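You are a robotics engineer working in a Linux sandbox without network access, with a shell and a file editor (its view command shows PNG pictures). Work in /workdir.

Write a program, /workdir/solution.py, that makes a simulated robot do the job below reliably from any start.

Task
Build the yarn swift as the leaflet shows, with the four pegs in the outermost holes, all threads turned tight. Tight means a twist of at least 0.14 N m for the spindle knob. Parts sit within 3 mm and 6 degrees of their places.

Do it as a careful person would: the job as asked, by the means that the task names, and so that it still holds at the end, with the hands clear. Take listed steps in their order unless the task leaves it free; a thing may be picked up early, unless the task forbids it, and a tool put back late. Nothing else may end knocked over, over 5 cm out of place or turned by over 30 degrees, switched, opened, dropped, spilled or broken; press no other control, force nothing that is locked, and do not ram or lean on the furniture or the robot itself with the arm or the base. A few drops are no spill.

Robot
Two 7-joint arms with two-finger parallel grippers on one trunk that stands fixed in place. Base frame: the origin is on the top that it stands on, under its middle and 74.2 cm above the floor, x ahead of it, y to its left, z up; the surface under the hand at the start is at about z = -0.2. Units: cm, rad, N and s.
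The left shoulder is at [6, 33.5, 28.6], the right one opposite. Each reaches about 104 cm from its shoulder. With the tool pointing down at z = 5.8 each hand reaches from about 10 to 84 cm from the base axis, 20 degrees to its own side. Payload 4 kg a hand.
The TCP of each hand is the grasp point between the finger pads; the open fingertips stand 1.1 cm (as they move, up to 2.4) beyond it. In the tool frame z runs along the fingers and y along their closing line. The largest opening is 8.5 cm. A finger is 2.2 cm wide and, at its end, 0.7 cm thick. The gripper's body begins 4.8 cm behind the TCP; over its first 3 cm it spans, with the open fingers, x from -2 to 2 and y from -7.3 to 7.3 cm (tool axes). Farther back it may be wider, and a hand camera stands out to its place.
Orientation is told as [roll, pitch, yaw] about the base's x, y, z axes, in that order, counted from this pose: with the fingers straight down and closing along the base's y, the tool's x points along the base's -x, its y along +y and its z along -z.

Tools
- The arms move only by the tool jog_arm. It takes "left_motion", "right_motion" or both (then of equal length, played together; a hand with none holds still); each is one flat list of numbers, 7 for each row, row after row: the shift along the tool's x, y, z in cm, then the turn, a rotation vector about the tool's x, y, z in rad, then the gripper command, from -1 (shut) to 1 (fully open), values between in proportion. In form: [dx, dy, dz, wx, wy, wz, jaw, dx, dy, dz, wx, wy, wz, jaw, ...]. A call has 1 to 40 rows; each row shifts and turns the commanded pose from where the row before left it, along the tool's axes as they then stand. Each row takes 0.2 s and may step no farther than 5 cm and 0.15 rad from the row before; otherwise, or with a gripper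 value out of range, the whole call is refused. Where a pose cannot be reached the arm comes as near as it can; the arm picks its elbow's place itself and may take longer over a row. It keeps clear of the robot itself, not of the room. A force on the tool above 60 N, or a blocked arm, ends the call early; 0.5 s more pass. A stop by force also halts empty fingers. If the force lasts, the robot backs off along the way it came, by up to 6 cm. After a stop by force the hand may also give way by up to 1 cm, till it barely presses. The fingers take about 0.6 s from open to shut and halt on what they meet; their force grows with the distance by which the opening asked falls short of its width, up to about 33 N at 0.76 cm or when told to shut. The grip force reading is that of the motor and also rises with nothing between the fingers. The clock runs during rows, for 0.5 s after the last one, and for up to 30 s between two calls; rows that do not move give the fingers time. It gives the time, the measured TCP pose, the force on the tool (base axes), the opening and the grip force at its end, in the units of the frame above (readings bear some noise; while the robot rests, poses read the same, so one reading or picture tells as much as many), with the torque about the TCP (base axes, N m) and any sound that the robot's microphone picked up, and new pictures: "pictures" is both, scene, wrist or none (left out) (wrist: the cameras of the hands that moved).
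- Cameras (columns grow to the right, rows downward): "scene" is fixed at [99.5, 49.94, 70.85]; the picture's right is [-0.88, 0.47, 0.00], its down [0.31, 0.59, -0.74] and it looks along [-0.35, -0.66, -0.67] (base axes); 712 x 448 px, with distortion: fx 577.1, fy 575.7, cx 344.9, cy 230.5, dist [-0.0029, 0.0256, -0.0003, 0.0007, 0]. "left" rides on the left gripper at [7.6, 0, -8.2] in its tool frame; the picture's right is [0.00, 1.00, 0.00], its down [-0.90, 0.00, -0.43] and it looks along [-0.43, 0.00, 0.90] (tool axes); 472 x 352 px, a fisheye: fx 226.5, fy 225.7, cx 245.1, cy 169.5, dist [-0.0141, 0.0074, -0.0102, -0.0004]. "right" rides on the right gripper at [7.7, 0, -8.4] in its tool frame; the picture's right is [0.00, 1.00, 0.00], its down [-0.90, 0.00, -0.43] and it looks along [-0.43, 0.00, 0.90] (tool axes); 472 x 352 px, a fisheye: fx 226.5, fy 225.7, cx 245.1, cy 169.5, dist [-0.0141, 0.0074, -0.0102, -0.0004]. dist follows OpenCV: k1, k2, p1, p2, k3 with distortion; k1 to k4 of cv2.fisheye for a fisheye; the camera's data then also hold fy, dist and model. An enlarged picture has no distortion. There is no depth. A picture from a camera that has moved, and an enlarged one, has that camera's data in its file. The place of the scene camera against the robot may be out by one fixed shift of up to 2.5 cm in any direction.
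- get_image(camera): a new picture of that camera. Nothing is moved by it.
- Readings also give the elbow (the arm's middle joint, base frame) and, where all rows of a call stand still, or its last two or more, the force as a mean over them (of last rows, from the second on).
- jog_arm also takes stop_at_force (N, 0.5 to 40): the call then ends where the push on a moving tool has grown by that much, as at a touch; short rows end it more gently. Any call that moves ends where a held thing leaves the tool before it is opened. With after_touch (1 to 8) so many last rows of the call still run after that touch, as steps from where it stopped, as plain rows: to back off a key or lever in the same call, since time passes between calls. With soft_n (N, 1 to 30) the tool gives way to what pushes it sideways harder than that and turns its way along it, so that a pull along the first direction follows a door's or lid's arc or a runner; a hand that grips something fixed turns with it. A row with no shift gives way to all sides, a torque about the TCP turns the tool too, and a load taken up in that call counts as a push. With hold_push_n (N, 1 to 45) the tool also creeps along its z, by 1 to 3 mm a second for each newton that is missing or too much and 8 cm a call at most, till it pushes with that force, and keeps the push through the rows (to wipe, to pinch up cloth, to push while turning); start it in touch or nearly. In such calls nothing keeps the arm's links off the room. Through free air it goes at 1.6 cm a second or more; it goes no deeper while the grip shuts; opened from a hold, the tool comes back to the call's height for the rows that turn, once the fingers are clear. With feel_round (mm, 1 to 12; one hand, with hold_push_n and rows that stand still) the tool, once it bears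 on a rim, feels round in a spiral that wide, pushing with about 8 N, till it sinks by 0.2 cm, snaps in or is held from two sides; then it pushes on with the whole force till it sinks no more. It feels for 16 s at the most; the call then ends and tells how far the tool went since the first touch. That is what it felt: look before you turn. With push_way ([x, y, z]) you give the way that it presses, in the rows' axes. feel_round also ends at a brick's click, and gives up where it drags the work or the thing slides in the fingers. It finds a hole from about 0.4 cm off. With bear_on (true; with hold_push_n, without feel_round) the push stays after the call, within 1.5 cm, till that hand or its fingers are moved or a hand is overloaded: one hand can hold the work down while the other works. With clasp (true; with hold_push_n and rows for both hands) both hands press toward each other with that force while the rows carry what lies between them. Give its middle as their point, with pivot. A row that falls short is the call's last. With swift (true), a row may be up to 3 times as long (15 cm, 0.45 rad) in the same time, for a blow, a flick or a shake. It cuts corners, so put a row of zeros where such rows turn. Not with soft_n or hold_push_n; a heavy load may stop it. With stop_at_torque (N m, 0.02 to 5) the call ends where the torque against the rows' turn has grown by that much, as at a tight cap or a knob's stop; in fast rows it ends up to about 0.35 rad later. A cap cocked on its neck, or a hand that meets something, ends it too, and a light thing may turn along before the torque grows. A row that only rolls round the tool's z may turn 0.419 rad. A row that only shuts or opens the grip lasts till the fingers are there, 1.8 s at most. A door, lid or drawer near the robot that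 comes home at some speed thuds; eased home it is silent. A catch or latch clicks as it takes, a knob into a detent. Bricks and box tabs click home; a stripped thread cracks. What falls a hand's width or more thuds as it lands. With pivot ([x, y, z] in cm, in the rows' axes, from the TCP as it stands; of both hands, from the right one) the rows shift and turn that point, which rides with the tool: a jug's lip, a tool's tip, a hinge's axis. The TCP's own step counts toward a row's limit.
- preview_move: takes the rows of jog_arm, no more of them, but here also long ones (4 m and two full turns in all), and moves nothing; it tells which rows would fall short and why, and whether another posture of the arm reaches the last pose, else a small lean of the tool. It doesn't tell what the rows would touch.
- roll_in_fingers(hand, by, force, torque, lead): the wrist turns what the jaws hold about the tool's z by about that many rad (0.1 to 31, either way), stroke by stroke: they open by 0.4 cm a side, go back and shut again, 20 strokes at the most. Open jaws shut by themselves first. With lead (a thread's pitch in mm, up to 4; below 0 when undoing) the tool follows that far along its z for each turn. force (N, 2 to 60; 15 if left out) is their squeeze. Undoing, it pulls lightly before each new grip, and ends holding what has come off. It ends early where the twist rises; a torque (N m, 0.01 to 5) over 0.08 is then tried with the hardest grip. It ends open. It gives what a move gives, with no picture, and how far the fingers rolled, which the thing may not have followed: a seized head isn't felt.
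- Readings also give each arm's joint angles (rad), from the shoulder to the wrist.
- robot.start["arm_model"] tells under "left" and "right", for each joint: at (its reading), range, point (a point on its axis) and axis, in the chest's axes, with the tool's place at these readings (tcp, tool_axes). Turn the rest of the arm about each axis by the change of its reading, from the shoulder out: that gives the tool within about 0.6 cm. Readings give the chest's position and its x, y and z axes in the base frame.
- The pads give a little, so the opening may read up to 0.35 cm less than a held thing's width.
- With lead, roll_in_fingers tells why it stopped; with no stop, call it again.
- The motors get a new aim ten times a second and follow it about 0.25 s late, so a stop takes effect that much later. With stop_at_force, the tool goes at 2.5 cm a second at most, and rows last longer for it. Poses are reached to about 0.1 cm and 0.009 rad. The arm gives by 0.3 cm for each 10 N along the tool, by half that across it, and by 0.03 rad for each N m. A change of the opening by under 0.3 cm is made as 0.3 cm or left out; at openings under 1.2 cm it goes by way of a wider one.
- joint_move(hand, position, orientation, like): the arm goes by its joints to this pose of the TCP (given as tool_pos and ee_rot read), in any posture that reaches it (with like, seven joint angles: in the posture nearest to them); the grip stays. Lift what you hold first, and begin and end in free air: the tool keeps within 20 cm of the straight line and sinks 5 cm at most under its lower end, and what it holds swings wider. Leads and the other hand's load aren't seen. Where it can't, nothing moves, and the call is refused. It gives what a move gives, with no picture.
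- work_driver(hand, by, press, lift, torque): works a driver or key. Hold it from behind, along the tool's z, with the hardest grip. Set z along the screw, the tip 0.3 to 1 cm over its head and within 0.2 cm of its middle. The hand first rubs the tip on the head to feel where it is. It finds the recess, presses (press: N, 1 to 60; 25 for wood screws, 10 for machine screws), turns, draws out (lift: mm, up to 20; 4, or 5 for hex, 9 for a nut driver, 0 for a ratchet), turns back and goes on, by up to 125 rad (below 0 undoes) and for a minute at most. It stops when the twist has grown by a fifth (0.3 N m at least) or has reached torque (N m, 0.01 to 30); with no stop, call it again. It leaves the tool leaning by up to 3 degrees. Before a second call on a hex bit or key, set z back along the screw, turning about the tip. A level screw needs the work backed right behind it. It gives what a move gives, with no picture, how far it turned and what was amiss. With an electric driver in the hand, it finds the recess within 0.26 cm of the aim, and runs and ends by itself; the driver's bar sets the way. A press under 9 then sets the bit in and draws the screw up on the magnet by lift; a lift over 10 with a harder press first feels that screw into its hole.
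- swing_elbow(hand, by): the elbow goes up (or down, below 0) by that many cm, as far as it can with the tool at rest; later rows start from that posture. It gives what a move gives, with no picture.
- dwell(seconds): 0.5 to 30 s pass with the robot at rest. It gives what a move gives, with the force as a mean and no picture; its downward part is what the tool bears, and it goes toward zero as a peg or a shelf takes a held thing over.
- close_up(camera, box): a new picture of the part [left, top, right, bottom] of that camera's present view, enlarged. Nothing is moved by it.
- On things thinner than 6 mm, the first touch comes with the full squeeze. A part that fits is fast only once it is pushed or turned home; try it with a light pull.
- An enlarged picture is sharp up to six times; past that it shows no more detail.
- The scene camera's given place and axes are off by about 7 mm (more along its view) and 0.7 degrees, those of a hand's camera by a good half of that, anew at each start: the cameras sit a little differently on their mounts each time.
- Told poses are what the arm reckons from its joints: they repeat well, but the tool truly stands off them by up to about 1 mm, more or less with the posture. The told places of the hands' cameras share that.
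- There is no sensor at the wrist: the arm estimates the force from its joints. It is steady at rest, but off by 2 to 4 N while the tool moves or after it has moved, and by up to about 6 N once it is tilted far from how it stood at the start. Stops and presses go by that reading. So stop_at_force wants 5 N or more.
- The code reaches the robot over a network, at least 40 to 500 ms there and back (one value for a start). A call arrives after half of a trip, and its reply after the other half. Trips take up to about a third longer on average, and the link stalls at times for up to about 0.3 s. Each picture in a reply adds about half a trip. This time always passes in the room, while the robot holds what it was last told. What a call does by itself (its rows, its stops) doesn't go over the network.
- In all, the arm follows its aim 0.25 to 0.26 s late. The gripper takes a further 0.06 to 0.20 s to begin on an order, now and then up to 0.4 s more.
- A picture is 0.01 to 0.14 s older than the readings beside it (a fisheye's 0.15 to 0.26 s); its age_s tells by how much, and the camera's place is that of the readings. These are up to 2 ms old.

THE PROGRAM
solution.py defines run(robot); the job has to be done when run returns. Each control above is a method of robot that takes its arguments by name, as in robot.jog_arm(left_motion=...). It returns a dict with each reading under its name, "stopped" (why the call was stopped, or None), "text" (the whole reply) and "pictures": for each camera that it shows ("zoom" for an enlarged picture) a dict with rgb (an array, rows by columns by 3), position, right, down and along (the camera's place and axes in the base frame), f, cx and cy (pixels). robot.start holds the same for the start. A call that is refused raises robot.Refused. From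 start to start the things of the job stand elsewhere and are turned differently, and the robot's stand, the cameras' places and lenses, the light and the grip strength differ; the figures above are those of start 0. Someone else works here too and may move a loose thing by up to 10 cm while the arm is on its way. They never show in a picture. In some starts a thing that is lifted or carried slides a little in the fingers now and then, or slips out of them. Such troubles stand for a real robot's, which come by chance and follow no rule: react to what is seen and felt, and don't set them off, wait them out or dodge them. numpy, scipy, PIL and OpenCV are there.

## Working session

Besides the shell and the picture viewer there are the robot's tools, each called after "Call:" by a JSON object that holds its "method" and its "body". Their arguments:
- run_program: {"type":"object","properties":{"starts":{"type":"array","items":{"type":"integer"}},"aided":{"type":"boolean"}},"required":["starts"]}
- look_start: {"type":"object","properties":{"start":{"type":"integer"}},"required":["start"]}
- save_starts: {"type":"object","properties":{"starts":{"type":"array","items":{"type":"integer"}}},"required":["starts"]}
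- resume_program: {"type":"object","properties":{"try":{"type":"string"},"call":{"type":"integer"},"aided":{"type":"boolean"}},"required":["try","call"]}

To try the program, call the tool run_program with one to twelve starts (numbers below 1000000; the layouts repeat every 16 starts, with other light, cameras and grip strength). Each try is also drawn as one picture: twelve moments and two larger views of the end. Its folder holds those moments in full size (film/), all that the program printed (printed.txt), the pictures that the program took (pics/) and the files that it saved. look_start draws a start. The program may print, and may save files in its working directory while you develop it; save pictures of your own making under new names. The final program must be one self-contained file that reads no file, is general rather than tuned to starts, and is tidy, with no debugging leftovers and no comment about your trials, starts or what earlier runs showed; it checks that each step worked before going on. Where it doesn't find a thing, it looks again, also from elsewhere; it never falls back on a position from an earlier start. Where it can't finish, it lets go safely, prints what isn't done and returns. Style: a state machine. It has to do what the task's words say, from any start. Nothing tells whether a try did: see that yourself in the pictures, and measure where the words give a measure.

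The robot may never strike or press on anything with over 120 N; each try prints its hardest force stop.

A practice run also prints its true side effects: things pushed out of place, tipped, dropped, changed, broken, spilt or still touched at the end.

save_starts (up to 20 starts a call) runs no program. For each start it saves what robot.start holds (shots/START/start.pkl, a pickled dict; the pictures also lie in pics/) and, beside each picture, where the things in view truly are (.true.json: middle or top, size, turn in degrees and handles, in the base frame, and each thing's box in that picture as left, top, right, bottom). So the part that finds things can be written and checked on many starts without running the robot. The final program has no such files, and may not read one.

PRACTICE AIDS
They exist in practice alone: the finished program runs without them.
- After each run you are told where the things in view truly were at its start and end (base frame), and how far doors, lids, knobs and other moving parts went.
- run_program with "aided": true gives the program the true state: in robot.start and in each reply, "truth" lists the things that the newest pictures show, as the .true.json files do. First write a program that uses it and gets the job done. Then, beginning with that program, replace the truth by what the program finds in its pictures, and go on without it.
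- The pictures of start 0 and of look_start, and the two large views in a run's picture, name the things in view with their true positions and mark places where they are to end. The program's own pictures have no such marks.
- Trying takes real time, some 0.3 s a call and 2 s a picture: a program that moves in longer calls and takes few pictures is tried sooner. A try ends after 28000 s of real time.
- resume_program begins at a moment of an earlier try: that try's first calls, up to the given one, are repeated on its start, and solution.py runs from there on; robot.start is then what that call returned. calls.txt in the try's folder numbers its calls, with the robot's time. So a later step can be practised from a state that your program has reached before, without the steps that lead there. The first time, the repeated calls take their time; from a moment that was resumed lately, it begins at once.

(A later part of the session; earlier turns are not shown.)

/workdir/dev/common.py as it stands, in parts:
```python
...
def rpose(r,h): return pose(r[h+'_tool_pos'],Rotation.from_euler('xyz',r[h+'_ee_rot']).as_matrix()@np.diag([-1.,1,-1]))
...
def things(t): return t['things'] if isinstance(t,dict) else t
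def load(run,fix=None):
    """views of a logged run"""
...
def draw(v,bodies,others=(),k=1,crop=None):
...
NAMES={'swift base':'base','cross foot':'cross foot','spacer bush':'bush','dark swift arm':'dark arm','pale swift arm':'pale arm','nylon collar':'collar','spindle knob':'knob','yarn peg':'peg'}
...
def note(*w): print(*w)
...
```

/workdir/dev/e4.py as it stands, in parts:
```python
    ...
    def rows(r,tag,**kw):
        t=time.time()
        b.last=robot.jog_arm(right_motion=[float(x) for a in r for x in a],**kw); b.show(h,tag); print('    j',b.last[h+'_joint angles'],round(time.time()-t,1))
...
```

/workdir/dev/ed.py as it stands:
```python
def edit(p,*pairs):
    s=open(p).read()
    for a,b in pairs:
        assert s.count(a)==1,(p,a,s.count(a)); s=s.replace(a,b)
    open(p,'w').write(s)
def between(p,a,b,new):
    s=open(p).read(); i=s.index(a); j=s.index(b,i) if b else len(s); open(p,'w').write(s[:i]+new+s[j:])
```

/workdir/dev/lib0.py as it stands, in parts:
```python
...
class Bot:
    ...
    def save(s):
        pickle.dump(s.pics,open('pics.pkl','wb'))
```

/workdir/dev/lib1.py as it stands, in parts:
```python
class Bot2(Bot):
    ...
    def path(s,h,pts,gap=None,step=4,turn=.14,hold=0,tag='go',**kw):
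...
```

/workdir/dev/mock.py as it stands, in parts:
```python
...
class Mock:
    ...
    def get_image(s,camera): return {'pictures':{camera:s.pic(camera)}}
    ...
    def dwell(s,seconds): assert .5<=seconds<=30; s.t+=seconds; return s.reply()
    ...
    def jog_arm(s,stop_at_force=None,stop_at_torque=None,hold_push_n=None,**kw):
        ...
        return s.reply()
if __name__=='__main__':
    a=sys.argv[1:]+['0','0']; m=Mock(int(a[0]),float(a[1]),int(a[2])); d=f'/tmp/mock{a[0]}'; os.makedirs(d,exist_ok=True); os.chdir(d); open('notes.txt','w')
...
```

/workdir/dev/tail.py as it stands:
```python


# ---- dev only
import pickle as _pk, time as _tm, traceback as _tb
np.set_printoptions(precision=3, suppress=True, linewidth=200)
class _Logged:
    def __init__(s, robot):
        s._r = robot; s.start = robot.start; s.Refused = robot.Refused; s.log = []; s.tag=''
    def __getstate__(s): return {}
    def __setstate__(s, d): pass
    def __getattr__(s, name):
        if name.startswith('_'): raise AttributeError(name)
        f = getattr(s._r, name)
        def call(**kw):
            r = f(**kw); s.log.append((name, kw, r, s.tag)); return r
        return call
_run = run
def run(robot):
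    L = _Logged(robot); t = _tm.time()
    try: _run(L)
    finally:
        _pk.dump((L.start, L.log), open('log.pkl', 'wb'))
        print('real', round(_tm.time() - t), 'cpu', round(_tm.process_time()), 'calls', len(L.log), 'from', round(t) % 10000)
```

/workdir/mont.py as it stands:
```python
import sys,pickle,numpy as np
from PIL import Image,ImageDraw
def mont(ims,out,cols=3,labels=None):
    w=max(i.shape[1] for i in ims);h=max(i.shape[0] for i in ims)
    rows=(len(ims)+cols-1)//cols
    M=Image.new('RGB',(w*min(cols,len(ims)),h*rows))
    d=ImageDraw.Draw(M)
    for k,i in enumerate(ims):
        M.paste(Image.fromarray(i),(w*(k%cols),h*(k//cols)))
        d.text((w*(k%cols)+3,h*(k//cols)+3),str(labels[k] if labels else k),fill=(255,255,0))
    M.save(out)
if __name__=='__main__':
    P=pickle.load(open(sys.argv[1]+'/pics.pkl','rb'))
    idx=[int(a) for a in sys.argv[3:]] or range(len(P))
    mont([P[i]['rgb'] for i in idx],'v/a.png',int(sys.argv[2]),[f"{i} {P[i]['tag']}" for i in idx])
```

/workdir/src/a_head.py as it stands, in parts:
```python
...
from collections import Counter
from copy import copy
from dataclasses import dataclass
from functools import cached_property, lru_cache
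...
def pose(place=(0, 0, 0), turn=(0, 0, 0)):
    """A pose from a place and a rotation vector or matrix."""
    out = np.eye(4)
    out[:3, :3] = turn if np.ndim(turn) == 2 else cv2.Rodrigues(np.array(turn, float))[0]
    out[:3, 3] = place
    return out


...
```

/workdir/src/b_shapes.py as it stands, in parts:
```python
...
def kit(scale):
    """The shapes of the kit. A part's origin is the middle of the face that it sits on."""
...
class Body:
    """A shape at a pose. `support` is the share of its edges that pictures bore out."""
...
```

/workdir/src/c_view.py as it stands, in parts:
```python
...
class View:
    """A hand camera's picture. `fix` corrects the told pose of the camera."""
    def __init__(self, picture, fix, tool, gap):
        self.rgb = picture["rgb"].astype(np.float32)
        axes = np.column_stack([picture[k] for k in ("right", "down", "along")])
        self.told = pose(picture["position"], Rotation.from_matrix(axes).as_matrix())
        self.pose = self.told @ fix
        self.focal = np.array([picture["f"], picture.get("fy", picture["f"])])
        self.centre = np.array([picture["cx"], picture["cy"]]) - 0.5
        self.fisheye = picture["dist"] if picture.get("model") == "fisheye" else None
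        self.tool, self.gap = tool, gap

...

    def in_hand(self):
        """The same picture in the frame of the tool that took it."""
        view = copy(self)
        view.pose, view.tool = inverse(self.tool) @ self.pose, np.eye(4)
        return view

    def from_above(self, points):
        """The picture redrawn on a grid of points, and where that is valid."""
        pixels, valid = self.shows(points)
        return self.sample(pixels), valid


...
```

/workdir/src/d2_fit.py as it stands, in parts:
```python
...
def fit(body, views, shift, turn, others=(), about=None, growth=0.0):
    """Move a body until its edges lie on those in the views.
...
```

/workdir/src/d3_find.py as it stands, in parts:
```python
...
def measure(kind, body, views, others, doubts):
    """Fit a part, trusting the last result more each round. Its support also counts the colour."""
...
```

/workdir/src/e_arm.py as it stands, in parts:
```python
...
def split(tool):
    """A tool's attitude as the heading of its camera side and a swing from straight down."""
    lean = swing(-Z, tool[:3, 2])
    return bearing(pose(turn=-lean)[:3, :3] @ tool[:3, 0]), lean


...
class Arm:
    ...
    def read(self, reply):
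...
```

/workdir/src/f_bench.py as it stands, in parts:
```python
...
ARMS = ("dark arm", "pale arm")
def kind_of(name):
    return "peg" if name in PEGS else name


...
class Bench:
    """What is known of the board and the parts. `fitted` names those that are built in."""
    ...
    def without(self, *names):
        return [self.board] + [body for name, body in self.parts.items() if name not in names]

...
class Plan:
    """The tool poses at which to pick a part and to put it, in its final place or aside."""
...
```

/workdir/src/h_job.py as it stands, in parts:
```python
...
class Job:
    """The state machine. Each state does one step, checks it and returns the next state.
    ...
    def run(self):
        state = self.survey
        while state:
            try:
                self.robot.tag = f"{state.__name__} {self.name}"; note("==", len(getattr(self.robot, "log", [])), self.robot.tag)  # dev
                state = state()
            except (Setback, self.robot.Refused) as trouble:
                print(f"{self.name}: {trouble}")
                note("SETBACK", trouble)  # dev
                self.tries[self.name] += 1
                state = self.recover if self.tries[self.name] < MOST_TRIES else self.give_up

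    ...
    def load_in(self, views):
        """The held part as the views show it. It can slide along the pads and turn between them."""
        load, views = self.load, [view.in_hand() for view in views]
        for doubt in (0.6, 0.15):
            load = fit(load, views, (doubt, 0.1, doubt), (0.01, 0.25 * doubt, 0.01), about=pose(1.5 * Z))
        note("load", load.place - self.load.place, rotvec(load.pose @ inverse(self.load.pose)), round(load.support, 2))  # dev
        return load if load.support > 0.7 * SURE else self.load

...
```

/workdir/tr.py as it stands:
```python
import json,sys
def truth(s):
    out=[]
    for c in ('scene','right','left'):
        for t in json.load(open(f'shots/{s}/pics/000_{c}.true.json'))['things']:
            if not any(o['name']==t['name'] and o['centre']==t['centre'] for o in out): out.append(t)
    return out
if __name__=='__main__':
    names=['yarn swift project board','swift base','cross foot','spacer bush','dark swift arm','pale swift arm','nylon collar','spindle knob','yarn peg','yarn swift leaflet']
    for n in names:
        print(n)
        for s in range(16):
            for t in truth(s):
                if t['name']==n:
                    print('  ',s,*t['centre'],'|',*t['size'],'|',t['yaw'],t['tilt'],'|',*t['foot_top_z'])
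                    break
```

```bash
cd /workdir && mkdir -p bak && cp -r src bak/src_020; for s in 14 4 5; do echo "--- $s"; grep 'stroke' runs/020_start$s/notes.txt | cut -c1-46 | tail -7; grep 'enter depth\|net depth\|^lower\|^check' runs/020_start$s/notes.txt | awk '/enter/{printf "\n"} {printf "%s ", $0}' | sed 's/  */ /g; s/depth //g'; echo; done
```

```text
--- 14
stroke 0.39 -0.51 -0.01 0.01 stopped in row 11
stroke 0.35 2.16 0.17 0.28 stopped in row 2 (r
stroke 0.33 -2.91 0.08 0.01 stopped in row 2 (
stroke 0.31 1.88 0.23 0.19 stopped in row 2 (r
stroke 0.31 -2.74 -0.01 0.12 None
stroke 0.33 1.83 0.04 0.16 stopped in row 3 (r
stroke 0.25 -2.93 0.17 0.1 stopped in row 3 (r

enter 0.9 [0.01 0.008] [-0.8 1.7 -0.1] net 0.71 lower [0.22 0.028 0.049] [0.7 0.6 3.5] check [-0.016 0.074 0.147] 0.077 0.52 
enter 0.9 [ 0.061 -0.034] [ 1.1 -1.3 2.5] net 0.78 lower [ 0.041 -0.004 -0.038] [ 0.3 -0.1 2.3] check [0.058 0.01 0.065] 0.001 0.6 
enter 0.4 [ 0.138 -0.006] [-0.2 0.5 -0.9] net 0.28 
enter 0.88 [-0.014 -0.028] [0.2 1.4 1.2] net 0.85 lower [ 0.086 0.082 -0.118] [-2.4 -1. 2.3] check [ 0.044 0.042 -0.164] 0.023 0.35 
enter 0.94 [ 0.022 -0.038] [-0.3 1.5 -0.7] net 0.92 lower [ 0.012 -0.048 -0.052] [ 0.2 -0.2 -0.9] check [ 0.009 -0.023 0.247] 0.046 0.41 
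enter 0.99 [-0.024 -0.012] [-0.6 0.2 1.7] net 0.96 lower [-0.024 0.018 -0.062] [-0.4 0.2 3. ] check [0.03 0.033 0.008] 0.019 0.47 
enter 0.32 [0.001 0.061] [ 0.9 -0.6 1.5] check [-0.063 -0.018 -0.008] 0.007 0.44 
enter 0.96 [-0.007 0.04 ] [-0.7 -0.2 0.5] net 0.97 lower [0.033 0.01 0.014] [-0.8 -0.9 -0.1] check [ 0.011 -0.035 -0.017] 0.004 0.57 
enter 0.93 [0.034 0.003] [-0.4 0.4 -0.1] net 1.37 lower [0.064 0.033 0.038] [ 0.6 -1. -0.5] check [-0.013 0.031 -0.051] 0.005 0.57 
enter 0.9 [ 0.054 -0.039] [-0.3 -0.2 0.5] net 0.86 lower [0.024 0.011 0.029] [-0.6 -0.7 1.5] check [-0.011 -0. -0.006] 0.002 0.59 
enter 0.91 [-0.049 -0.013] [-1.3 -0.5 0.1] net 0.93 lower [ 0.011 -0.023 -0.028] [-0.6 -2.4 0. ] check [ 0.028 -0.036 0.016] 0.003 0.6 
--- 4
stroke 0.66 -2.24 0.29 0.25 None
stroke 0.63 -1.98 0.21 0.19 None
stroke 0.59 -2.08 0.19 0.19 None
stroke 0.54 -1.98 0.09 0.07 None
stroke 0.4 -1.96 0.27 0.24 None
stroke 0.36 -1.96 0.16 0.18 None
stroke 0.29 -1.16 0.08 0.09 stopped in row 28 

enter 0.93 [0.009 0.021] [ 0.3 -0.4 1.7] net 0.87 lower [0.099 0.071 0.141] [ 0.5 -0.9 5.9] check [-0.005 0.042 -0.032] 0.017 0.7 
enter 0.9 [0.018 0.021] [ 0.2 -1.1 2.4] net 0.85 lower [0.078 0.091 0.07 ] [-1.4 -1.4 5.5] check [0.039 0.054 0.059] 0.001 0.58 
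enter 0.94 [-0.011 0.01 ] [-1.1 1.2 -1.8] net 0.9 lower [0.059 0.03 2.832] [-0.8 1.9 -2.3] 
enter 0.89 [-0.001 0.009] [-0.8 0.8 -2.3] net 0.82 lower [-0.021 0.059 -0.145] [-1.2 1.6 0.1] check [0.079 0.082 0.081] 0.102 0.44 
enter 0.88 [ 0.015 -0.007] [-2. 1.6 -2.1] net 0.84 lower [ 0.005 -0.017 -0.082] [-2.1 0.6 1. ] check [-0.022 -0.033 0.092] 0.006 0.58 
enter 0.98 [-0.009 0.012] [-1.5 0.1 0.1] net 0.93 lower [ 0.011 0.002 -0.071] [-1.8 0.8 1.3] check [ 0.043 -0.015 -0.009] 0.027 0.45 
enter 0.48 [-0.082 0.023] [-0.3 1.2 0.4] check [-0. -0.006 0.045] 0.005 0.44 
enter 0.9 [-0.021 -0.121] [-1.1 2. 0.9] net 0.86 lower [-0.001 0.029 -0.069] [-0.4 2.2 -0.1] check [0.022 0.022 0.056] 0.003 0.46 
enter 0.91 [ 0.033 -0.018] [ 0.1 1.1 -0.1] net 0.38 
enter 0.93 [ 0.016 -0.018] [-0.8 -0.2 0.1] net 0.9 lower [-0.024 0.012 0.018] [-0.9 0.7 -0.1] check [-0.026 -0.009 -0.007] 0.004 0.42 
enter 0.91 [-0.047 0.001] [-2.2 1.5 0. ] net 0.81 lower [-0.047 -0.009 -0.073] [-1.8 0.5 0.3] check [ 0.016 -0.038 0.011] 0.003 0.44 
enter 0.9 [-0.025 0.028] [-0.8 0.9 -0.7] net 0.81 lower [ 0.015 -0.022 0.071] [-1.3 1.6 0.5] check [-0.004 0.009 0.064] 0.002 0.52 
--- 5
stroke 0.81 -2.03 -0.04 -0.05 None
stroke 0.64 -2.04 0.12 0.1 None
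stroke 0.52 -2.02 -0.03 -0.05 None
stroke 0.44 -2.08 0.01 -0.02 None
stroke 0.34 -2.04 0.01 -0.02 None
stroke 0.24 -1.99 0.0 -0.02 None
stroke 0.19 -0.84 -0.21 0.02 stopped in row 25

enter 0.95 [0.036 0.075] [ 0. 1.5 -0.7] net 0.89 lower [0.006 0.165 0.166] [-2.1 1.4 -0.5] check [-0.025 0.026 -0.035] 0.015 0.69 
enter 0.91 [ 0.013 -0.005] [-0.1 -0.1 -0.9] net 0.85 lower [-0.017 -0.075 0.142] [-1.3 1.8 -0.6] check [-0.013 -0.041 0.067] 0.005 0.58 
enter 0.98 [-0.028 -0.041] [-0.1 2.4 -2.2] net 0.96 lower [-0.048 -0.071 0.094] [-1.3 2.5 2.3] check [ 0.061 -0.058 0.019] 0.099 0.45 
enter 0.9 [ 0.009 -0.012] [ 0.8 1.3 -2.3] net 0.87 lower [ 0.019 -0.052 0.099] [-2.2 1.1 3.1] check [ 0.08 -0.012 -0.008] 0.016 0.58 
enter 0.92 [-0.009 0. ] [-1.9 0.1 -1.1] net 0.89 lower [0.031 0.03 0.112] [-1.5 1.6 3.3] check [0.039 0.041 0.044] 0.021 0.61 
enter 0.26 [0.012 0.014] [-1.8 1.1 0.2] check [-0.001 0.015 -0.009] 0.005 0.47 
enter 0.89 [-0.007 -0.015] [-0.7 0. -1.6] net 1.21 lower [0.023 0.015 0.011] [-0.9 0.6 0.1] check [ 0.052 -0.023 0.074] 0.001 0.34 
enter 0.91 [-0.023 -0.024] [ 0.2 1.5 -0.8] net 1.05 lower [ 0.017 -0.044 -0.045] [-0.8 1.3 -0.5] check [ 0.026 -0.036 0.026] 0.005 0.59 
enter 0.99 [ 0.024 -0.001] [-1.4 -0.7 -0.3] net 1.07 lower [0.014 0.009 0.002] [-0.8 1.1 0.5] check [ 0.017 -0.054 0.046] 0.004 0.6 
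enter 0.98 [0.002 0.03 ] [-1.3 0.7 -0.4] net 0.81 lower [-0.008 0.01 0.045] [-0.9 1.7 -0.1] check [ 0.03 -0.064 -0.008] 0.003 0.46 
```

View /workdir/runs/020_start4/film.png

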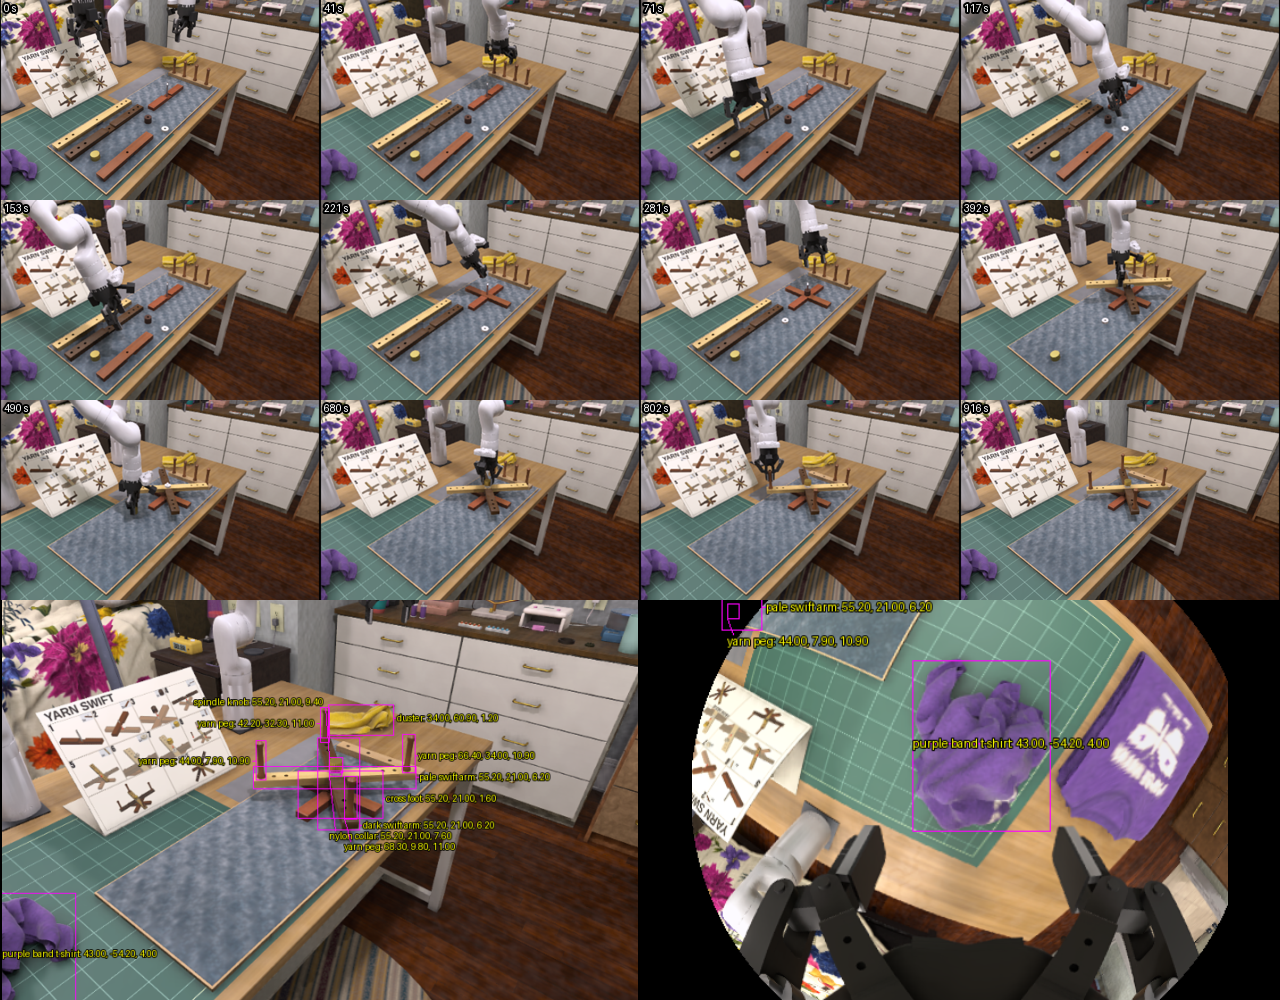

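```bash
cd /workdir && cat >> dev/common.py <<'E'
def rlog(run): return pickle.load(open(glob.glob(f'/workdir/runs/{run}')[0]+'/log.pkl','rb'))[1]
def tdict(r): return {NAMES[t['name']]:t for t in things(r.get('truth') or []) if t['name'] in NAMES}
E
cat > dev/t21.py <<'E'
exec(open('dev/common.py').read())
for run in sys.argv[2:]:
    out=[]
    for i,(n,kw,r,tag) in enumerate(rlog(run),1):
        if not tag.startswith('screw') or n!='jog_arm': continue
        h='left' if 'left_motion' in kw else 'right'; T=tdict(r); rows=np.reshape(kw[h+'_motion'],(-1,7))
        if abs(rows[:,5].sum())>.3: out.append(f"{i} {h[0]} {len(rows)}r {rows[:,5].sum():.1f} t{r['time_s']} q7 {r[h+'_joint angles'][6]:.2f} {r[h+'_tool_pos']} F{r[h+'_force'][2]} M{r[h+'_moment'][2]} "+' '.join(f"{T[k]['yaw']} {T[k]['centre']}" for k in('knob','base') if k in T)+' '+(r['stopped'] or '')[11:18])
    print(run,*out[-int(sys.argv[1]):],sep='\n')
E
python3 dev/t21.py 9 020_start14; python3 dev/t21.py 5 020_start4 020_start5
```

```text
020_start14
324 r 6r 0.7 t753.5 q7 -3.06 [58.31, 1.92, 11.29] F2.2 M0.1 14.0 [58.3, 1.9, 9.3] 91.0 [58.3, 1.9, 5.0] 
326 r 3r -0.4 t756.8 q7 -2.74 [58.34, 1.89, 11.25] F8.4 M-0.01 34.0 [58.3, 2.0, 9.3] 93.0 [58.3, 2.0, 5.0] 
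330 r 15r -5.4 t768.6 q7 2.22 [58.27, 1.91, 10.72] F-0.1 M-0.02 34.0 [58.3, 2.0, 9.3] 93.0 [58.3, 2.0, 5.0] 
333 r 18r 4.9 t773.6 q7 1.82 [58.17, 1.87, 11.18] F0.6 M0.0 20.0 [58.2, 1.9, 9.3] 96.0 [58.2, 1.9, 5.0] row 3 (
337 r 4r -0.9 t780.7 q7 2.61 [58.26, 1.85, 11.23] F1.4 M0.17 20.0 [58.3, 1.8, 9.3] 96.0 [58.3, 1.8, 5.0] 
338 r 40r 5.6 t789.6 q7 -2.62 [58.26, 1.9, 11.25] F-0.5 M0.06 20.0 [58.3, 1.8, 9.3] 96.0 [58.3, 1.8, 5.0] 
339 r 6r 0.7 t791.7 q7 -3.06 [58.26, 1.8, 11.21] F0.0 M0.2 20.0 [58.3, 1.8, 9.3] 96.0 [58.3, 1.8, 5.0] 
341 r 4r -0.4 t794.6 q7 -2.93 [58.29, 1.77, 11.19] F0.5 M0.19 29.0 [58.2, 1.9, 9.3] 94.0 [58.2, 1.9, 5.0] row 3 (
346 r 21r -2.5 t806.1 q7 -1.05 [55.76, 6.64, 17.96] F-0.5 M0.12 29.0 [58.2, 1.9, 9.3] 94.0 [58.2, 1.9, 5.0] 
020_start4
328 l 13r -4.7 t646.2 q7 -1.95 [55.07, 20.87, 10.65] F-1.2 M0.21 31.0 [55.2, 21.0, 9.6] 94.0 [55.2, 21.0, 5.0] 
331 l 17r 4.6 t656.8 q7 1.96 [55.14, 20.92, 11.09] F7.9 M0.13 125.0 [55.2, 21.0, 9.5] 94.0 [55.2, 21.0, 5.0] 
335 l 13r -4.7 t666.6 q7 -1.99 [55.18, 20.99, 10.65] F-0.6 M0.23 125.0 [55.2, 21.0, 9.5] 94.0 [55.2, 21.0, 5.0] 
338 l 35r 4.7 t679.7 q7 1.16 [55.2, 20.84, 11.01] F-0.2 M0.07 -87.0 [55.2, 21.0, 9.4] 94.0 [55.2, 21.0, 5.0] row 28 
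343 l 8r -0.5 t687.5 q7 1.17 [57.28, 26.0, 18.38] F1.0 M0.32 -87.0 [55.2, 21.0, 9.4] 94.0 [55.2, 21.0, 5.0] 
020_start5
286 l 17r 4.8 t591.5 q7 2.04 [59.05, 24.0, 10.8] F8.4 M0.01 -122.0 [59.1, 24.1, 9.4] 90.0 [59.1, 24.1, 4.9] 
290 l 13r -4.7 t601.3 q7 -2.08 [59.0, 24.07, 10.28] F0.8 M-0.08 -122.0 [59.1, 24.1, 9.4] 90.0 [59.1, 24.1, 4.9] 
293 l 36r 4.8 t616.4 q7 1.99 [59.05, 23.99, 10.71] F6.8 M0.03 -37.0 [59.0, 24.0, 9.3] 90.0 [59.0, 24.0, 4.9] 
297 l 13r -4.7 t625.9 q7 -1.96 [58.95, 24.01, 10.14] F0.2 M0.08 -37.0 [59.0, 24.0, 9.3] 90.0 [59.0, 24.0, 4.9] 
300 l 35r 4.7 t635.8 q7 0.85 [59.13, 23.98, 10.52] F0.7 M-0.23 159.0 [59.0, 24.0, 9.3] 85.0 [59.0, 24.0, 4.9] row 25 
```

```bash
cd /workdir && cat > solution.py <<'E'
import numpy as np
def run(robot):
    def jog(rows,**kw): return robot.jog_arm(left_motion=[float(x) for r in rows for x in r],**kw)
    def tr(r):
        t=r['truth']; t=t['things'] if isinstance(t,dict) else t
        return [(x['yaw'],x['centre'][2]) for x in t if x['name'] in('spindle knob','swift base')]
    robot.get_image(camera='left')
    for push,by in((0,0),(6,.06),(6,.12),(6,.12),(12,.12),(20,.12),(30,.15),(44,.2),(44,.4)):
        r=jog([[0]*6+[-1]])
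        if push: r=jog([[0]*6+[-1]]*4+[[0]*5+[.03,-1]]*int(by/.03+.1)+[[0]*6+[-1]],hold_push_n=push)
        a=robot.dwell(seconds=1); b=robot.dwell(seconds=1)
        if push>8: jog([[0,0,-.055*push/3,0,0,0,-1]]*3)
        jog([[0]*6+[.1]]); c=robot.dwell(seconds=1)
        print(push,by,r['left_force'][2],r['left_tool_pos'][2],[x['left_moment'][2] for x in(a,b,c)],tr(c),r['stopped'],[l for l in r['text'].split('\n') if 'heard' in l])
        jog([[0,0,c['left_tool_pos'][2]-10.6,0,0,0,.1]])
E
```

```text
(no output)
```

Call:
{"method": "resume_program", "body": {"try": "020_start5", "call": 300, "aided": true}}

```text
start 5: the program ran to its end; ended at 739 s after 68 calls; force stops 0; side effects: none; picture: runs/021_start5/film.png
truly, at the start (base frame, cm): cross foot middle [69.6, -15.5, 1.4], turned 90.0 degrees; spacer bush middle [70.4, 7.2, 1.8], turned -141.0 degrees; dark swift arm middle [54.5, -10.1, 1.4], turned 90.0 degrees; pale swift arm middle [47.2, -10.1, 1.4], turned 90.0 degrees; nylon collar middle [64.2, 2.0, 0.9], turned -111.0 degrees; yarn peg middle [69.2, 45.6, 6.3], turned 90.0 degrees; yarn peg middle [62.4, 45.6, 6.3], turned 90.0 degrees; yarn peg middle [55.5, 45.6, 6.3], turned 90.0 degrees; yarn peg middle [48.7, 45.6, 6.3], turned 90.0 degrees; spindle knob middle [74.4, -1.9, 1.5], turned 146.0 degrees; yarn swift leaflet middle [23.0, -2.9, 12.8], turned 79.0 degrees; swift base middle [58.9, 24.0, 4.9], turned 90.0 degrees; duster middle [41.4, 65.3, 0.9], its own corners [[47.1, 63.3, 0.7], [46.5, 71.4, -0.5], [33.3, 58.8, -0.5], [38.5, 51.6, -0.3]], 32% lying open; yarn swift project board middle [58.9, 9.4, 0.9], turned 90.0 degrees
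truly, at the end (base frame, cm): cross foot middle [59.3, 23.9, 1.4], turned -21.0 degrees; dark swift arm middle [59.3, 23.8, 6.1], turned 85.0 degrees; pale swift arm middle [59.3, 23.8, 6.0], turned 174.0 degrees; nylon collar middle [59.3, 23.8, 7.5], turned -146.0 degrees; yarn peg middle [69.3, 45.6, 6.3], turned 90.0 degrees; yarn peg middle [62.5, 45.6, 6.3], turned 90.0 degrees; yarn peg middle [55.6, 45.6, 6.3], turned 90.0 degrees; yarn peg middle [48.8, 45.6, 6.3], turned 90.0 degrees; spindle knob middle [59.3, 23.8, 9.3], turned 142.0 degrees; swift base middle [59.3, 23.8, 4.9], turned 68.0 degrees; yarn swift project board middle [59.0, 9.4, 0.9], turned 90.0 degrees; purple band t-shirt middle [40.3, -50.1, 3.8], its own corners (two of the hem, then the upper outer ends) [[53.3, -50.2, -0.1], [39.5, -52.6, -0.4], [50.6, -37.9, -0.5], [48.2, -56.6, -0.5]], the middle of its top edge [27.4, -47.2, -0.1], 13% lying open; yarn swift leaflet middle [23.0, -2.9, 12.8], turned 79.0 degrees
0 0 0.7 10.51 [-0.18, -0.17, 0.02] [(160.0, 9.3), (85.0, 4.9)] None []
6 0.06 4.3 10.63 [0.27, 0.26, -0.01] [(157.0, 9.3), (83.0, 4.9)] None []
6 0.12 5.9 10.29 [0.31, 0.28, -0.08] [(151.0, 9.3), (77.0, 4.9)] None []
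6 0.12 5.9 10.22 [0.36, 0.33, -0.02] [(145.0, 9.3), (71.0, 4.9)] None []
12 0.12 10.4 10.11 [0.31, 0.26, -0.07] [(143.0, 9.3), (69.0, 4.9)] None []
20 0.12 17.2 10.18 [0.24, 0.21, 0.12] [(143.0, 9.3), (69.0, 4.9)] None []
30 0.15 30.8 9.32 [0.33, 0.28, 0.02] [(143.0, 9.3), (69.0, 4.9)] None []
44 0.2 44.7 9.32 [0.5, 0.47, 0.04] [(142.0, 9.3), (68.0, 4.9)] None []
44 0.4 44.7 9.31 [0.17, 0.17, -0.02] [(142.0, 9.3), (68.0, 4.9)] None []
```

```bash
cd /workdir && cat > dev/st.py <<'E'
"""summary of notes: python3 dev/st.py 020"""
import sys,glob,re,numpy as np
np.set_printoptions(precision=2,suppress=True,linewidth=170)
D={}
for f in sorted(glob.glob(f'/workdir/runs/{sys.argv[1]}*/notes.txt')):
    st=f.split('start')[1].split('/')[0]
    for l in open(f):
        if l.startswith('=='): at=st+':'+l[3:].strip(); continue
        k=l.split()[0]; v=[float(x) for x in re.findall(r'-?\d+\.\d*',l)]; D.setdefault(k,[]).append((at,v))
def worst(k,f,n=4,name=''):
    L=sorted(D.get(k,[]),key=lambda e:-f(e[1]))
    if L: print(k,name,len(L),'med',round(abs(f(L[len(L)//2][1])),2),'|',' | '.join(f'{a} {abs(f(v)):.2f}' for a,v in L[:n]))
N=np.linalg.norm
for k in('inspect','swift','reach','load','host','tip','check'): worst(k,lambda v:-v[-1],name='sup')
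worst('reach',lambda v:N(v[:3]),name='move'); worst('load',lambda v:N(v[:3]),6,'move'); worst('load',lambda v:N(v[3:6]),6,'turn'); worst('host',lambda v:N(v[:3]),name='move'); worst('tip',lambda v:N(v[:2]),name='move'); worst('check',lambda v:abs(v[2]),name='dz'); worst('net',lambda v:-v[0])
E
python3 dev/st.py 020; grep -n -A3 '== .* enter peg 2' runs/020_start4/notes.txt | head -4; python3 -c "
exec(open('dev/common.py').read())
for i,(n,kw,r,tag) in enumerate(rlog('020_start4'),1):
    if tag=='enter peg 2' and n=='close_up': print(i,[(k,t['tilt'],t['foot_top_z']) for k,t in tdict(r).items() if 'arm' in k])
"; grep -B12 -A22 SETBACK runs/020_start4/notes.txt | cut -c1-110
```

```text
inspect sup 56 med 0.54 | 4:267 choose knob 0.23 | 4:378 choose peg 1 0.36 | 14:155 choose dark arm 0.38 | 4:350 choose knob 0.39
swift sup 69 med 0.42 | 5:368 choose peg 2 0.17 | 5:396 choose peg 3 0.17 | 5:424 choose peg 4 0.17 | 5:312 choose knob 0.18
reach sup 34 med 0.52 | 14:361 reach peg 1 0.32 | 4:451 reach peg 4 0.40 | 14:70 reach cross foot 0.43 | 14:418 reach peg 3 0.43
load sup 66 med 0.52 | 14:197 align collar 0.31 | 14:225 align knob 0.36 | 5:326 align peg 1 0.36 | 5:410 align peg 4 0.36
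host sup 63 med 0.54 | 14:179 check pale arm 0.34 | 5:159 align pale arm 0.40 | 14:86 check cross foot 0.41 | 14:169 align pale arm 0.43
tip sup 20 med 0.42 | 14:225 align knob 0.25 | 5:236 align knob 0.31 | 4:288 align knob 0.34 | 4:167 align dark arm 0.35
check sup 30 med 0.52 | 5:336 check peg 1 0.34 | 14:151 check dark arm 0.35 | 14:179 check pale arm 0.41 | 4:411 check peg 2 0.42
reach move 34 med 0.08 | 14:361 reach peg 1 0.35 | 14:70 reach cross foot 0.21 | 4:255 reach knob 0.12 | 5:229 reach knob 0.12
load move 66 med 0.1 | 5:410 align peg 4 0.41 | 4:167 align dark arm 0.40 | 14:368 align peg 1 0.39 | 5:236 align knob 0.27 | 5:326 align peg 1 0.26 | 14:197 align collar 0.25
load turn 66 med 0.01 | 14:80 enter cross foot 0.04 | 4:167 align dark arm 0.04 | 5:74 align cross foot 0.03 | 14:197 align collar 0.03 | 4:79 enter cross foot 0.02 | 5:216 lay_down knob 0.02
host move 63 med 0.16 | 5:420 check peg 4 0.53 | 5:410 align peg 4 0.48 | 5:354 align peg 2 0.43 | 5:364 check peg 2 0.43
tip move 20 med 0.01 | 5:187 align collar 0.03 | 5:159 align pale arm 0.03 | 5:236 align knob 0.02 | 5:74 align cross foot 0.02
check dz 30 med 0.04 | 14:179 check pale arm 0.25 | 14:151 check dark arm 0.16 | 14:86 check cross foot 0.15 | 4:215 check pale arm 0.09
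net  30 med 0.87 | 14:136 enter dark arm 0.28 | 4:396 enter peg 2 0.38 | 14:80 enter cross foot 0.71 | 14:108 enter bush 0.78
215:== 396 enter peg 2
216-enter depth 0.91 [ 0.033 -0.018] [ 0.1  1.1 -0.1]
217-load [-0.017  0.021  0.01 ] [ 0.    -0.001  0.   ] 0.51
218-net depth 0.38
400 [('dark arm', 0, [5.2, 7.2]), ('pale arm', 2, [4.4, 8.0])]
409 [('dark arm', 0, [5.2, 7.2]), ('pale arm', 0, [5.2, 7.1])]
reach [-0.104 -0.009  0.   ] 0.52
== 128 grip collar
== 132 lay_down collar
load [-0.053  0.036  0.04 ] [-0.003 -0.008 -0.001] 0.6
== 137 choose collar
swift base [55.157 20.981  0.622] 0.2 0.46
inspect dark arm [ 53.68  -12.808   1.576] 0.0 -> [ 53.655 -12.773   1.502] 0.04 0.54
plan dark arm left True 0.8 [53.284 -8.614  3.395] [51.963 23.669  7.973]
== 145 reach dark arm
reach [ 0.035 -0.021 -0.   ] 0.69
== 147 grip dark arm
== 151 align dark arm
SETBACK stopped in row 6 (left hand): the held thing left the tool; the commanded pose is now the measured one
== 152 recover dark arm
== 153 choose dark arm
swift base [55.177 21.011  0.622] -0.0 0.53
inspect dark arm [53.472 -4.383  1.77 ] 0.0 -> [53.658 -9.45   1.511] 0.05 0.54
plan dark arm left True 0.8 [52.94  -5.337  3.395] [51.984 23.701  7.973]
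== 161 reach dark arm
reach [ 0.008 -0.052 -0.   ] 0.65
== 163 grip dark arm
== 167 align dark arm
load [-0.101  0.007  0.392] [ 0.    -0.039  0.001] 0.6
host [ 0.006 -0.024 -0.055] [-0.     0.     0.002] 0.46
tip [ 0.014 -0.004 -0.027] 0.35
== 171 enter dark arm
enter depth 0.94 [-0.011  0.01 ] [-1.1  1.2 -1.8]
load [-0.021 -0.034  0.011] [-0.002 -0.013  0.001] 0.66
net depth 0.9
== 175 lower dark arm
lower [0.059 0.03  2.832] [-0.8  1.9 -2.3]
== 176 lift_off dark arm
== 177 align dark arm
load [ 0.001  0.046 -0.017] [-0.002  0.011 -0.002] 0.66
host [-0.008 -0.008 -0.064] [-0.     0.     0.001] 0.44
```

```bash
cd /workdir && cat > dev/snap.py <<'E'
"""python3 dev/snap.py RUN...: replays a logged run with its own solution.py and saves the job's state before each step"""
import sys,pickle,os,glob,numpy as np
class Replay:
    class Refused(Exception): pass
    def __init__(s,start,log,i=0): s.start,s.all,s.log=start,log,log[:i]
    def __getattr__(s,name):
        def call(**kw):
            e=s.all[len(s.log)]; assert e[0]==name,(len(s.log),e[0],name); s.log.append(e); return e[2]
        return call
def snapshot(j):
    b=j.bench; p=j.plan
    return b and dict(name=j.name,board=b.board.pose,scale=b.scale,parts={n:x.pose.copy() for n,x in b.parts.items()},fitted=list(b.fitted),active=j.crew.active.side,
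        arms={a.side:{k:getattr(a,k) for k in('fix','aim','tool','gap','opening','roll','joints')} for a in j.crew.arms},
        plan=p and dict(vars(p),arm=p.arm.side),load=j.load and j.load.pose,goal=j.goal,put=j.put)
if __name__=='__main__':
  for run in sys.argv[1:]:
    d='/workdir/runs/'+run; g={'__name__':'__main__'}; exec(open(d+'/solution.py').read(),g); R=Replay(*pickle.load(open(d+'/log.pkl','rb'))); S={}
    g['note']=lambda *w:isinstance(w[0],str) and w[0]=='==' and S.update({w[1]:(w[2],snapshot(j))})
    j=g['Job'](R); j.run(); pickle.dump(S,open(d+'/snap.pkl','wb'))
E
cat >> dev/common.py <<'E'
sys.path.insert(0,'/workdir/dev')
from snap import Replay
@lru_cache(1)
def _log(run): d='/workdir/runs/'+run; return pickle.load(open(d+'/log.pkl','rb')),pickle.load(open(d+'/snap.pkl','rb'))
def steps(run,word): return [i for i,(t,_) in _log(run)[1].items() if t.startswith(word)]
def job_at(run,i):
    """the job as it was before the step that began at call i, and that step's views"""
    (start,log),S=_log(run); tag,s=S[i]; j=Job(Replay(start,log,i)); b=j.bench=j.crew.bench=Bench(Body(kit(s['scale'])['board'],s['board']),s['scale'])
    b.parts={n:Body(b.kit[kind_of(n)],p) for n,p in s['parts'].items()}; b.fitted=list(s['fitted']); A={a.side:a for a in j.crew.arms}
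    for h in A: vars(A[h]).update(s['arms'][h])
    j.crew.active=A[s['active']]; j.name,j.goal,j.put=s['name'],s['goal'],s['put']
    if s['plan']: j.plan=Plan(**dict(s['plan'],arm=A[s['plan']['arm']])); j.arm=j.plan.arm
    if s['load'] is not None: j.load=Body(b.kit[kind_of(j.name)],s['load'])
    V=[]; end=min([k for k in S if k>i]+[len(log)]); last=start
    for k,(n,kw,r,_) in enumerate(log[:end]):
        if 'left_tool_pos' in r: last=r
        if k>=i and n in('close_up','get_image'):
            h=kw['camera']; v=View(list(r['pictures'].values())[0],A[h].fix,rpose(last,h),last[h+'_finger_gap']); v.truth=things(r.get('truth') or []); v.side=h; V.append(v)
    return j,V
def sheet(ims,cols,size=None,f='/workdir/v/a.png'):
    ims=[cv2.resize(i,(size,size),interpolation=cv2.INTER_AREA) for i in ims] if size else list(ims); ims+=[ims[0]*0]*(-len(ims)%cols)
    Image.fromarray(np.vstack([np.hstack(ims[i:i+cols]) for i in range(0,len(ims),cols)])).save(f)
E
python3 - <<'E'
s=open('/workdir/dev/snap.py').read(); f=s[s.index('def snapshot'):s.index("if __name__")]
t=open('/workdir/dev/tail.py').read()
t=t.replace("_run = run",f+"_S = {}\n_run = run").replace("        _pk.dump((L.start","        _pk.dump(_S, open('snap.pkl', 'wb'))\n        _pk.dump((L.start")
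open('/workdir/dev/tail.py','w').write(t)
exec(open('/workdir/dev/ed.py').read())
edit('/workdir/src/h_job.py',('note("==", len(getattr(self.robot, "log", [])), self.robot.tag)','note("==", len(self.robot.log), self.robot.tag); _S[len(self.robot.log)] = self.robot.tag, snapshot(self)'))
E
python3 dev/snap.py 020_start14 020_start4 & python3 dev/snap.py 020_start5; wait
cat > dev/t22.py <<'E'
exec(open('dev/common.py').read())
ims=[]
j,V=job_at('020_start5',368); b=j.bench; ims+=[draw(v,[b.parts[n] for n in ARMS],b.without(*ARMS)) for v in V[:2]]
j,V=job_at('020_start4',267); ims+=[draw(v,[j.bench.parts['knob']]) for v in V[2:3]]
for r,i in(('020_start5',410),('020_start14',368),('020_start4',392)):
    j,V=job_at(r,i); L=j.load_in(V); ims.append(draw(V[0].in_hand(),[L]))
sheet(ims,3)
E
python3 dev/t22.py; grep -A12 '== 267' runs/020_start4/notes.txt | cut -c1-110;  grep -B14 '== 267' runs/020_start4/notes.txt | cut -c1-110
```

```text
The swift is built.
The swift is built.
dark arm: stopped in row 6 (left hand): the held thing left the tool; the commanded pose is now the measured one
The swift is built.
load [-0.205  0.015  0.353] [-0.     0.014 -0.   ] 0.36
load [ 0.208  0.072 -0.319] [-0.009  0.007 -0.001] 0.41
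load [-0.034 -0.026  0.125] [0.002 0.006 0.   ] 0.39
== 267 choose knob
swift base [55.286 21.01   0.622] -0.2 0.48
swift dark arm [55.286 21.01   0.622] -0.1 0.57
inspect knob [54.154  0.269  1.671] 0.0 -> [50.622 -2.233  1.587] 0.46 0.23
inspect knob [47.406 -3.895  1.556] 0.8 -> [47.498 -3.885  1.671] 0.01 0.49
plan knob left True 0.0 [47.498 -3.885  3.237] [55.286 21.01  10.868]
== 281 reach knob
reach [-0.093  0.028 -0.   ] 0.66
== 284 grip knob
== 288 align knob
load [ 0.101  0.012 -0.034] [ 0.003  0.003 -0.   ] 0.47
host [-0.159 -0.042 -0.115] [0.    0.    0.003] 0.45
tip [-0.008 -0.004 -0.025] 0.34
lower [ 0.011  0.002 -0.071] [-1.8  0.8  1.3]
== 243 check collar
host [ 0.021  0.038 -0.009] [0.    0.    0.003] 0.46
check [ 0.043 -0.015 -0.009] 0.027 0.45
== 247 choose collar
swift base [55.168 20.953  0.622] 0.0 0.45
swift dark arm [55.168 20.953  0.622] 0.0 0.5
inspect knob [ 61.627 -24.942   1.671] 0.0 -> [ 61.489 -24.958   1.55 ] 0.02 0.45
plan knob right False 0.0 [ 61.489 -24.958   3.237] [54.154  0.269  3.237]
== 255 reach knob
reach [ 0.122  0.004 -0.   ] 0.64
== 258 grip knob
== 262 lay_down knob
load [-0.014  0.046 -0.11 ] [ 0.004  0.005 -0.   ] 0.54
== 267 choose knob
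```

View /workdir/v/a.png

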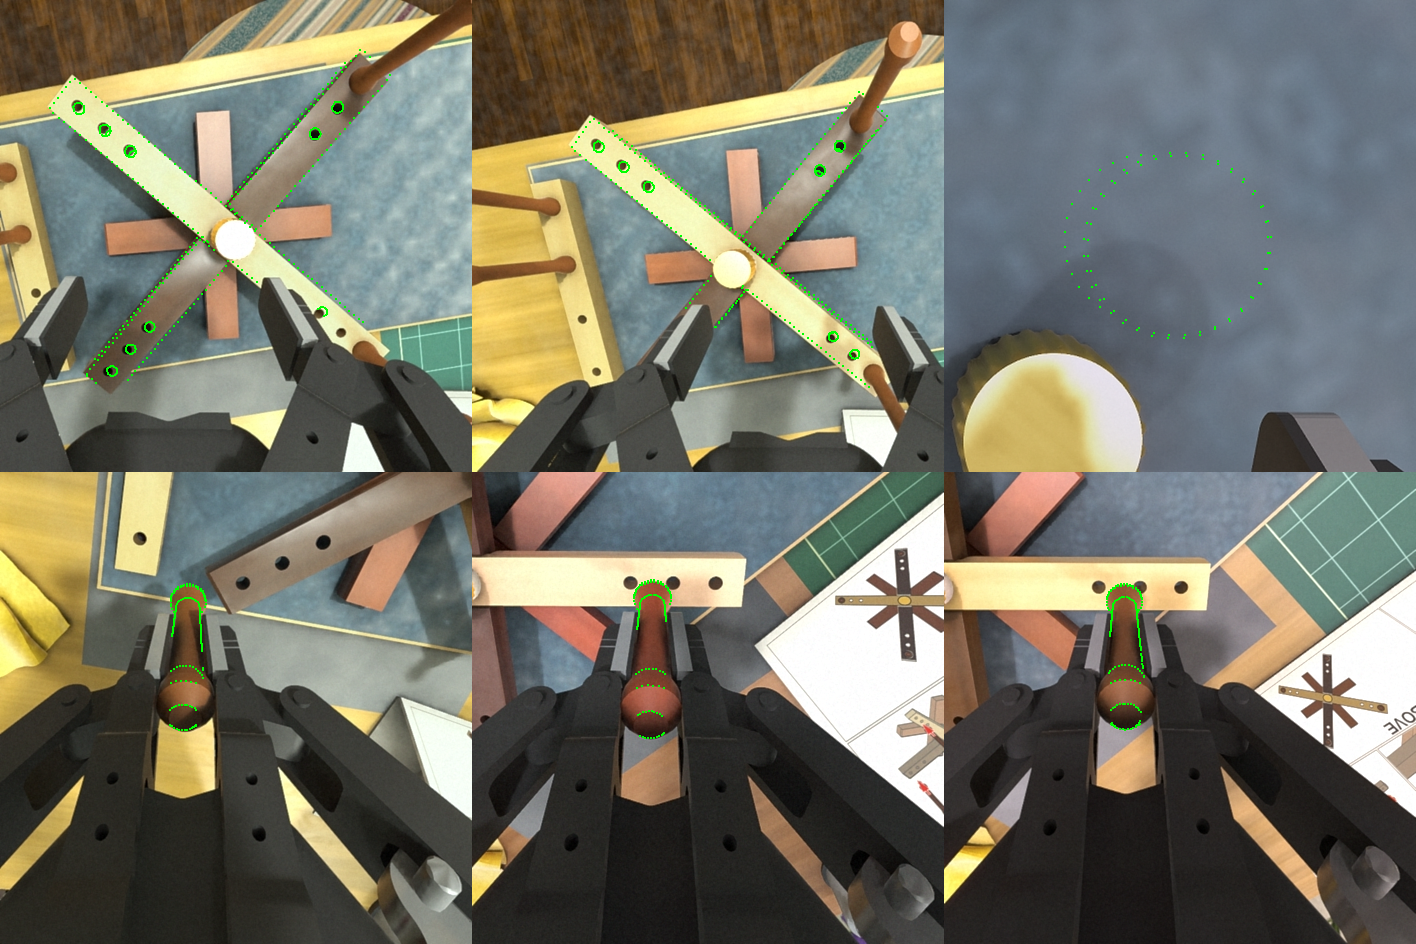

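```bash
cd /workdir && python3 - <<'E'
exec(open('dev/ed.py').read())
between('src/c_view.py','    def in_hand','    def from_above','''    def in_hand(self):
        """The same picture in the frame of the tool that took it, with the hand not masked out."""
        view = View(self.picture, np.eye(4), np.eye(4), self.gap)
        view.pose, view.open_area = inverse(self.tool) @ self.pose, np.ones_like(self.open_area)
        return view

''')
edit('src/c_view.py',('        self.rgb = picture["rgb"].astype(np.float32)','        self.picture, self.rgb = picture, picture["rgb"].astype(np.float32)'))
edit('src/a_head.py',("from copy import copy\n",""))
E
cat > dev/t22.py <<'E'
exec(open('dev/common.py').read())
ims=[]
def big(v,b,k,crop): 
    a=draw(v,[b],k=k,crop=crop); return a
for r,i in(('020_start14',368),('020_start4',392)):
    j,V=job_at(r,i); v=V[1].in_hand(); L=j.load
    for d in(.4,.15): L=fit(L,[x.in_hand() for x in V],d,.02)
    print(L.place-j.load.place,L.support)
    ims.append(draw(v,[L],k=4)[400:1120,850:1250] if 0 else draw(v,[L],k=4,crop=760)[:,200:560])
for r in('020_start14','020_start5'):
    j,V=job_at(r,steps(r,'check peg')[2]); L=j.bench.parts[j.name]; L=measure('peg',L,V,[],(.4,.15))
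    ims.append(draw(V[1],[L],k=3,crop=760)[:,:]) 
Image.fromarray(np.hstack(ims[:3])).save('v/a.png')
E
python3 dev/t22.py
```

```text
[ 0.266  0.079 -0.434] 0.39815150383300024
[ 0.001 -0.026  0.054] 0.38637391770970314
```

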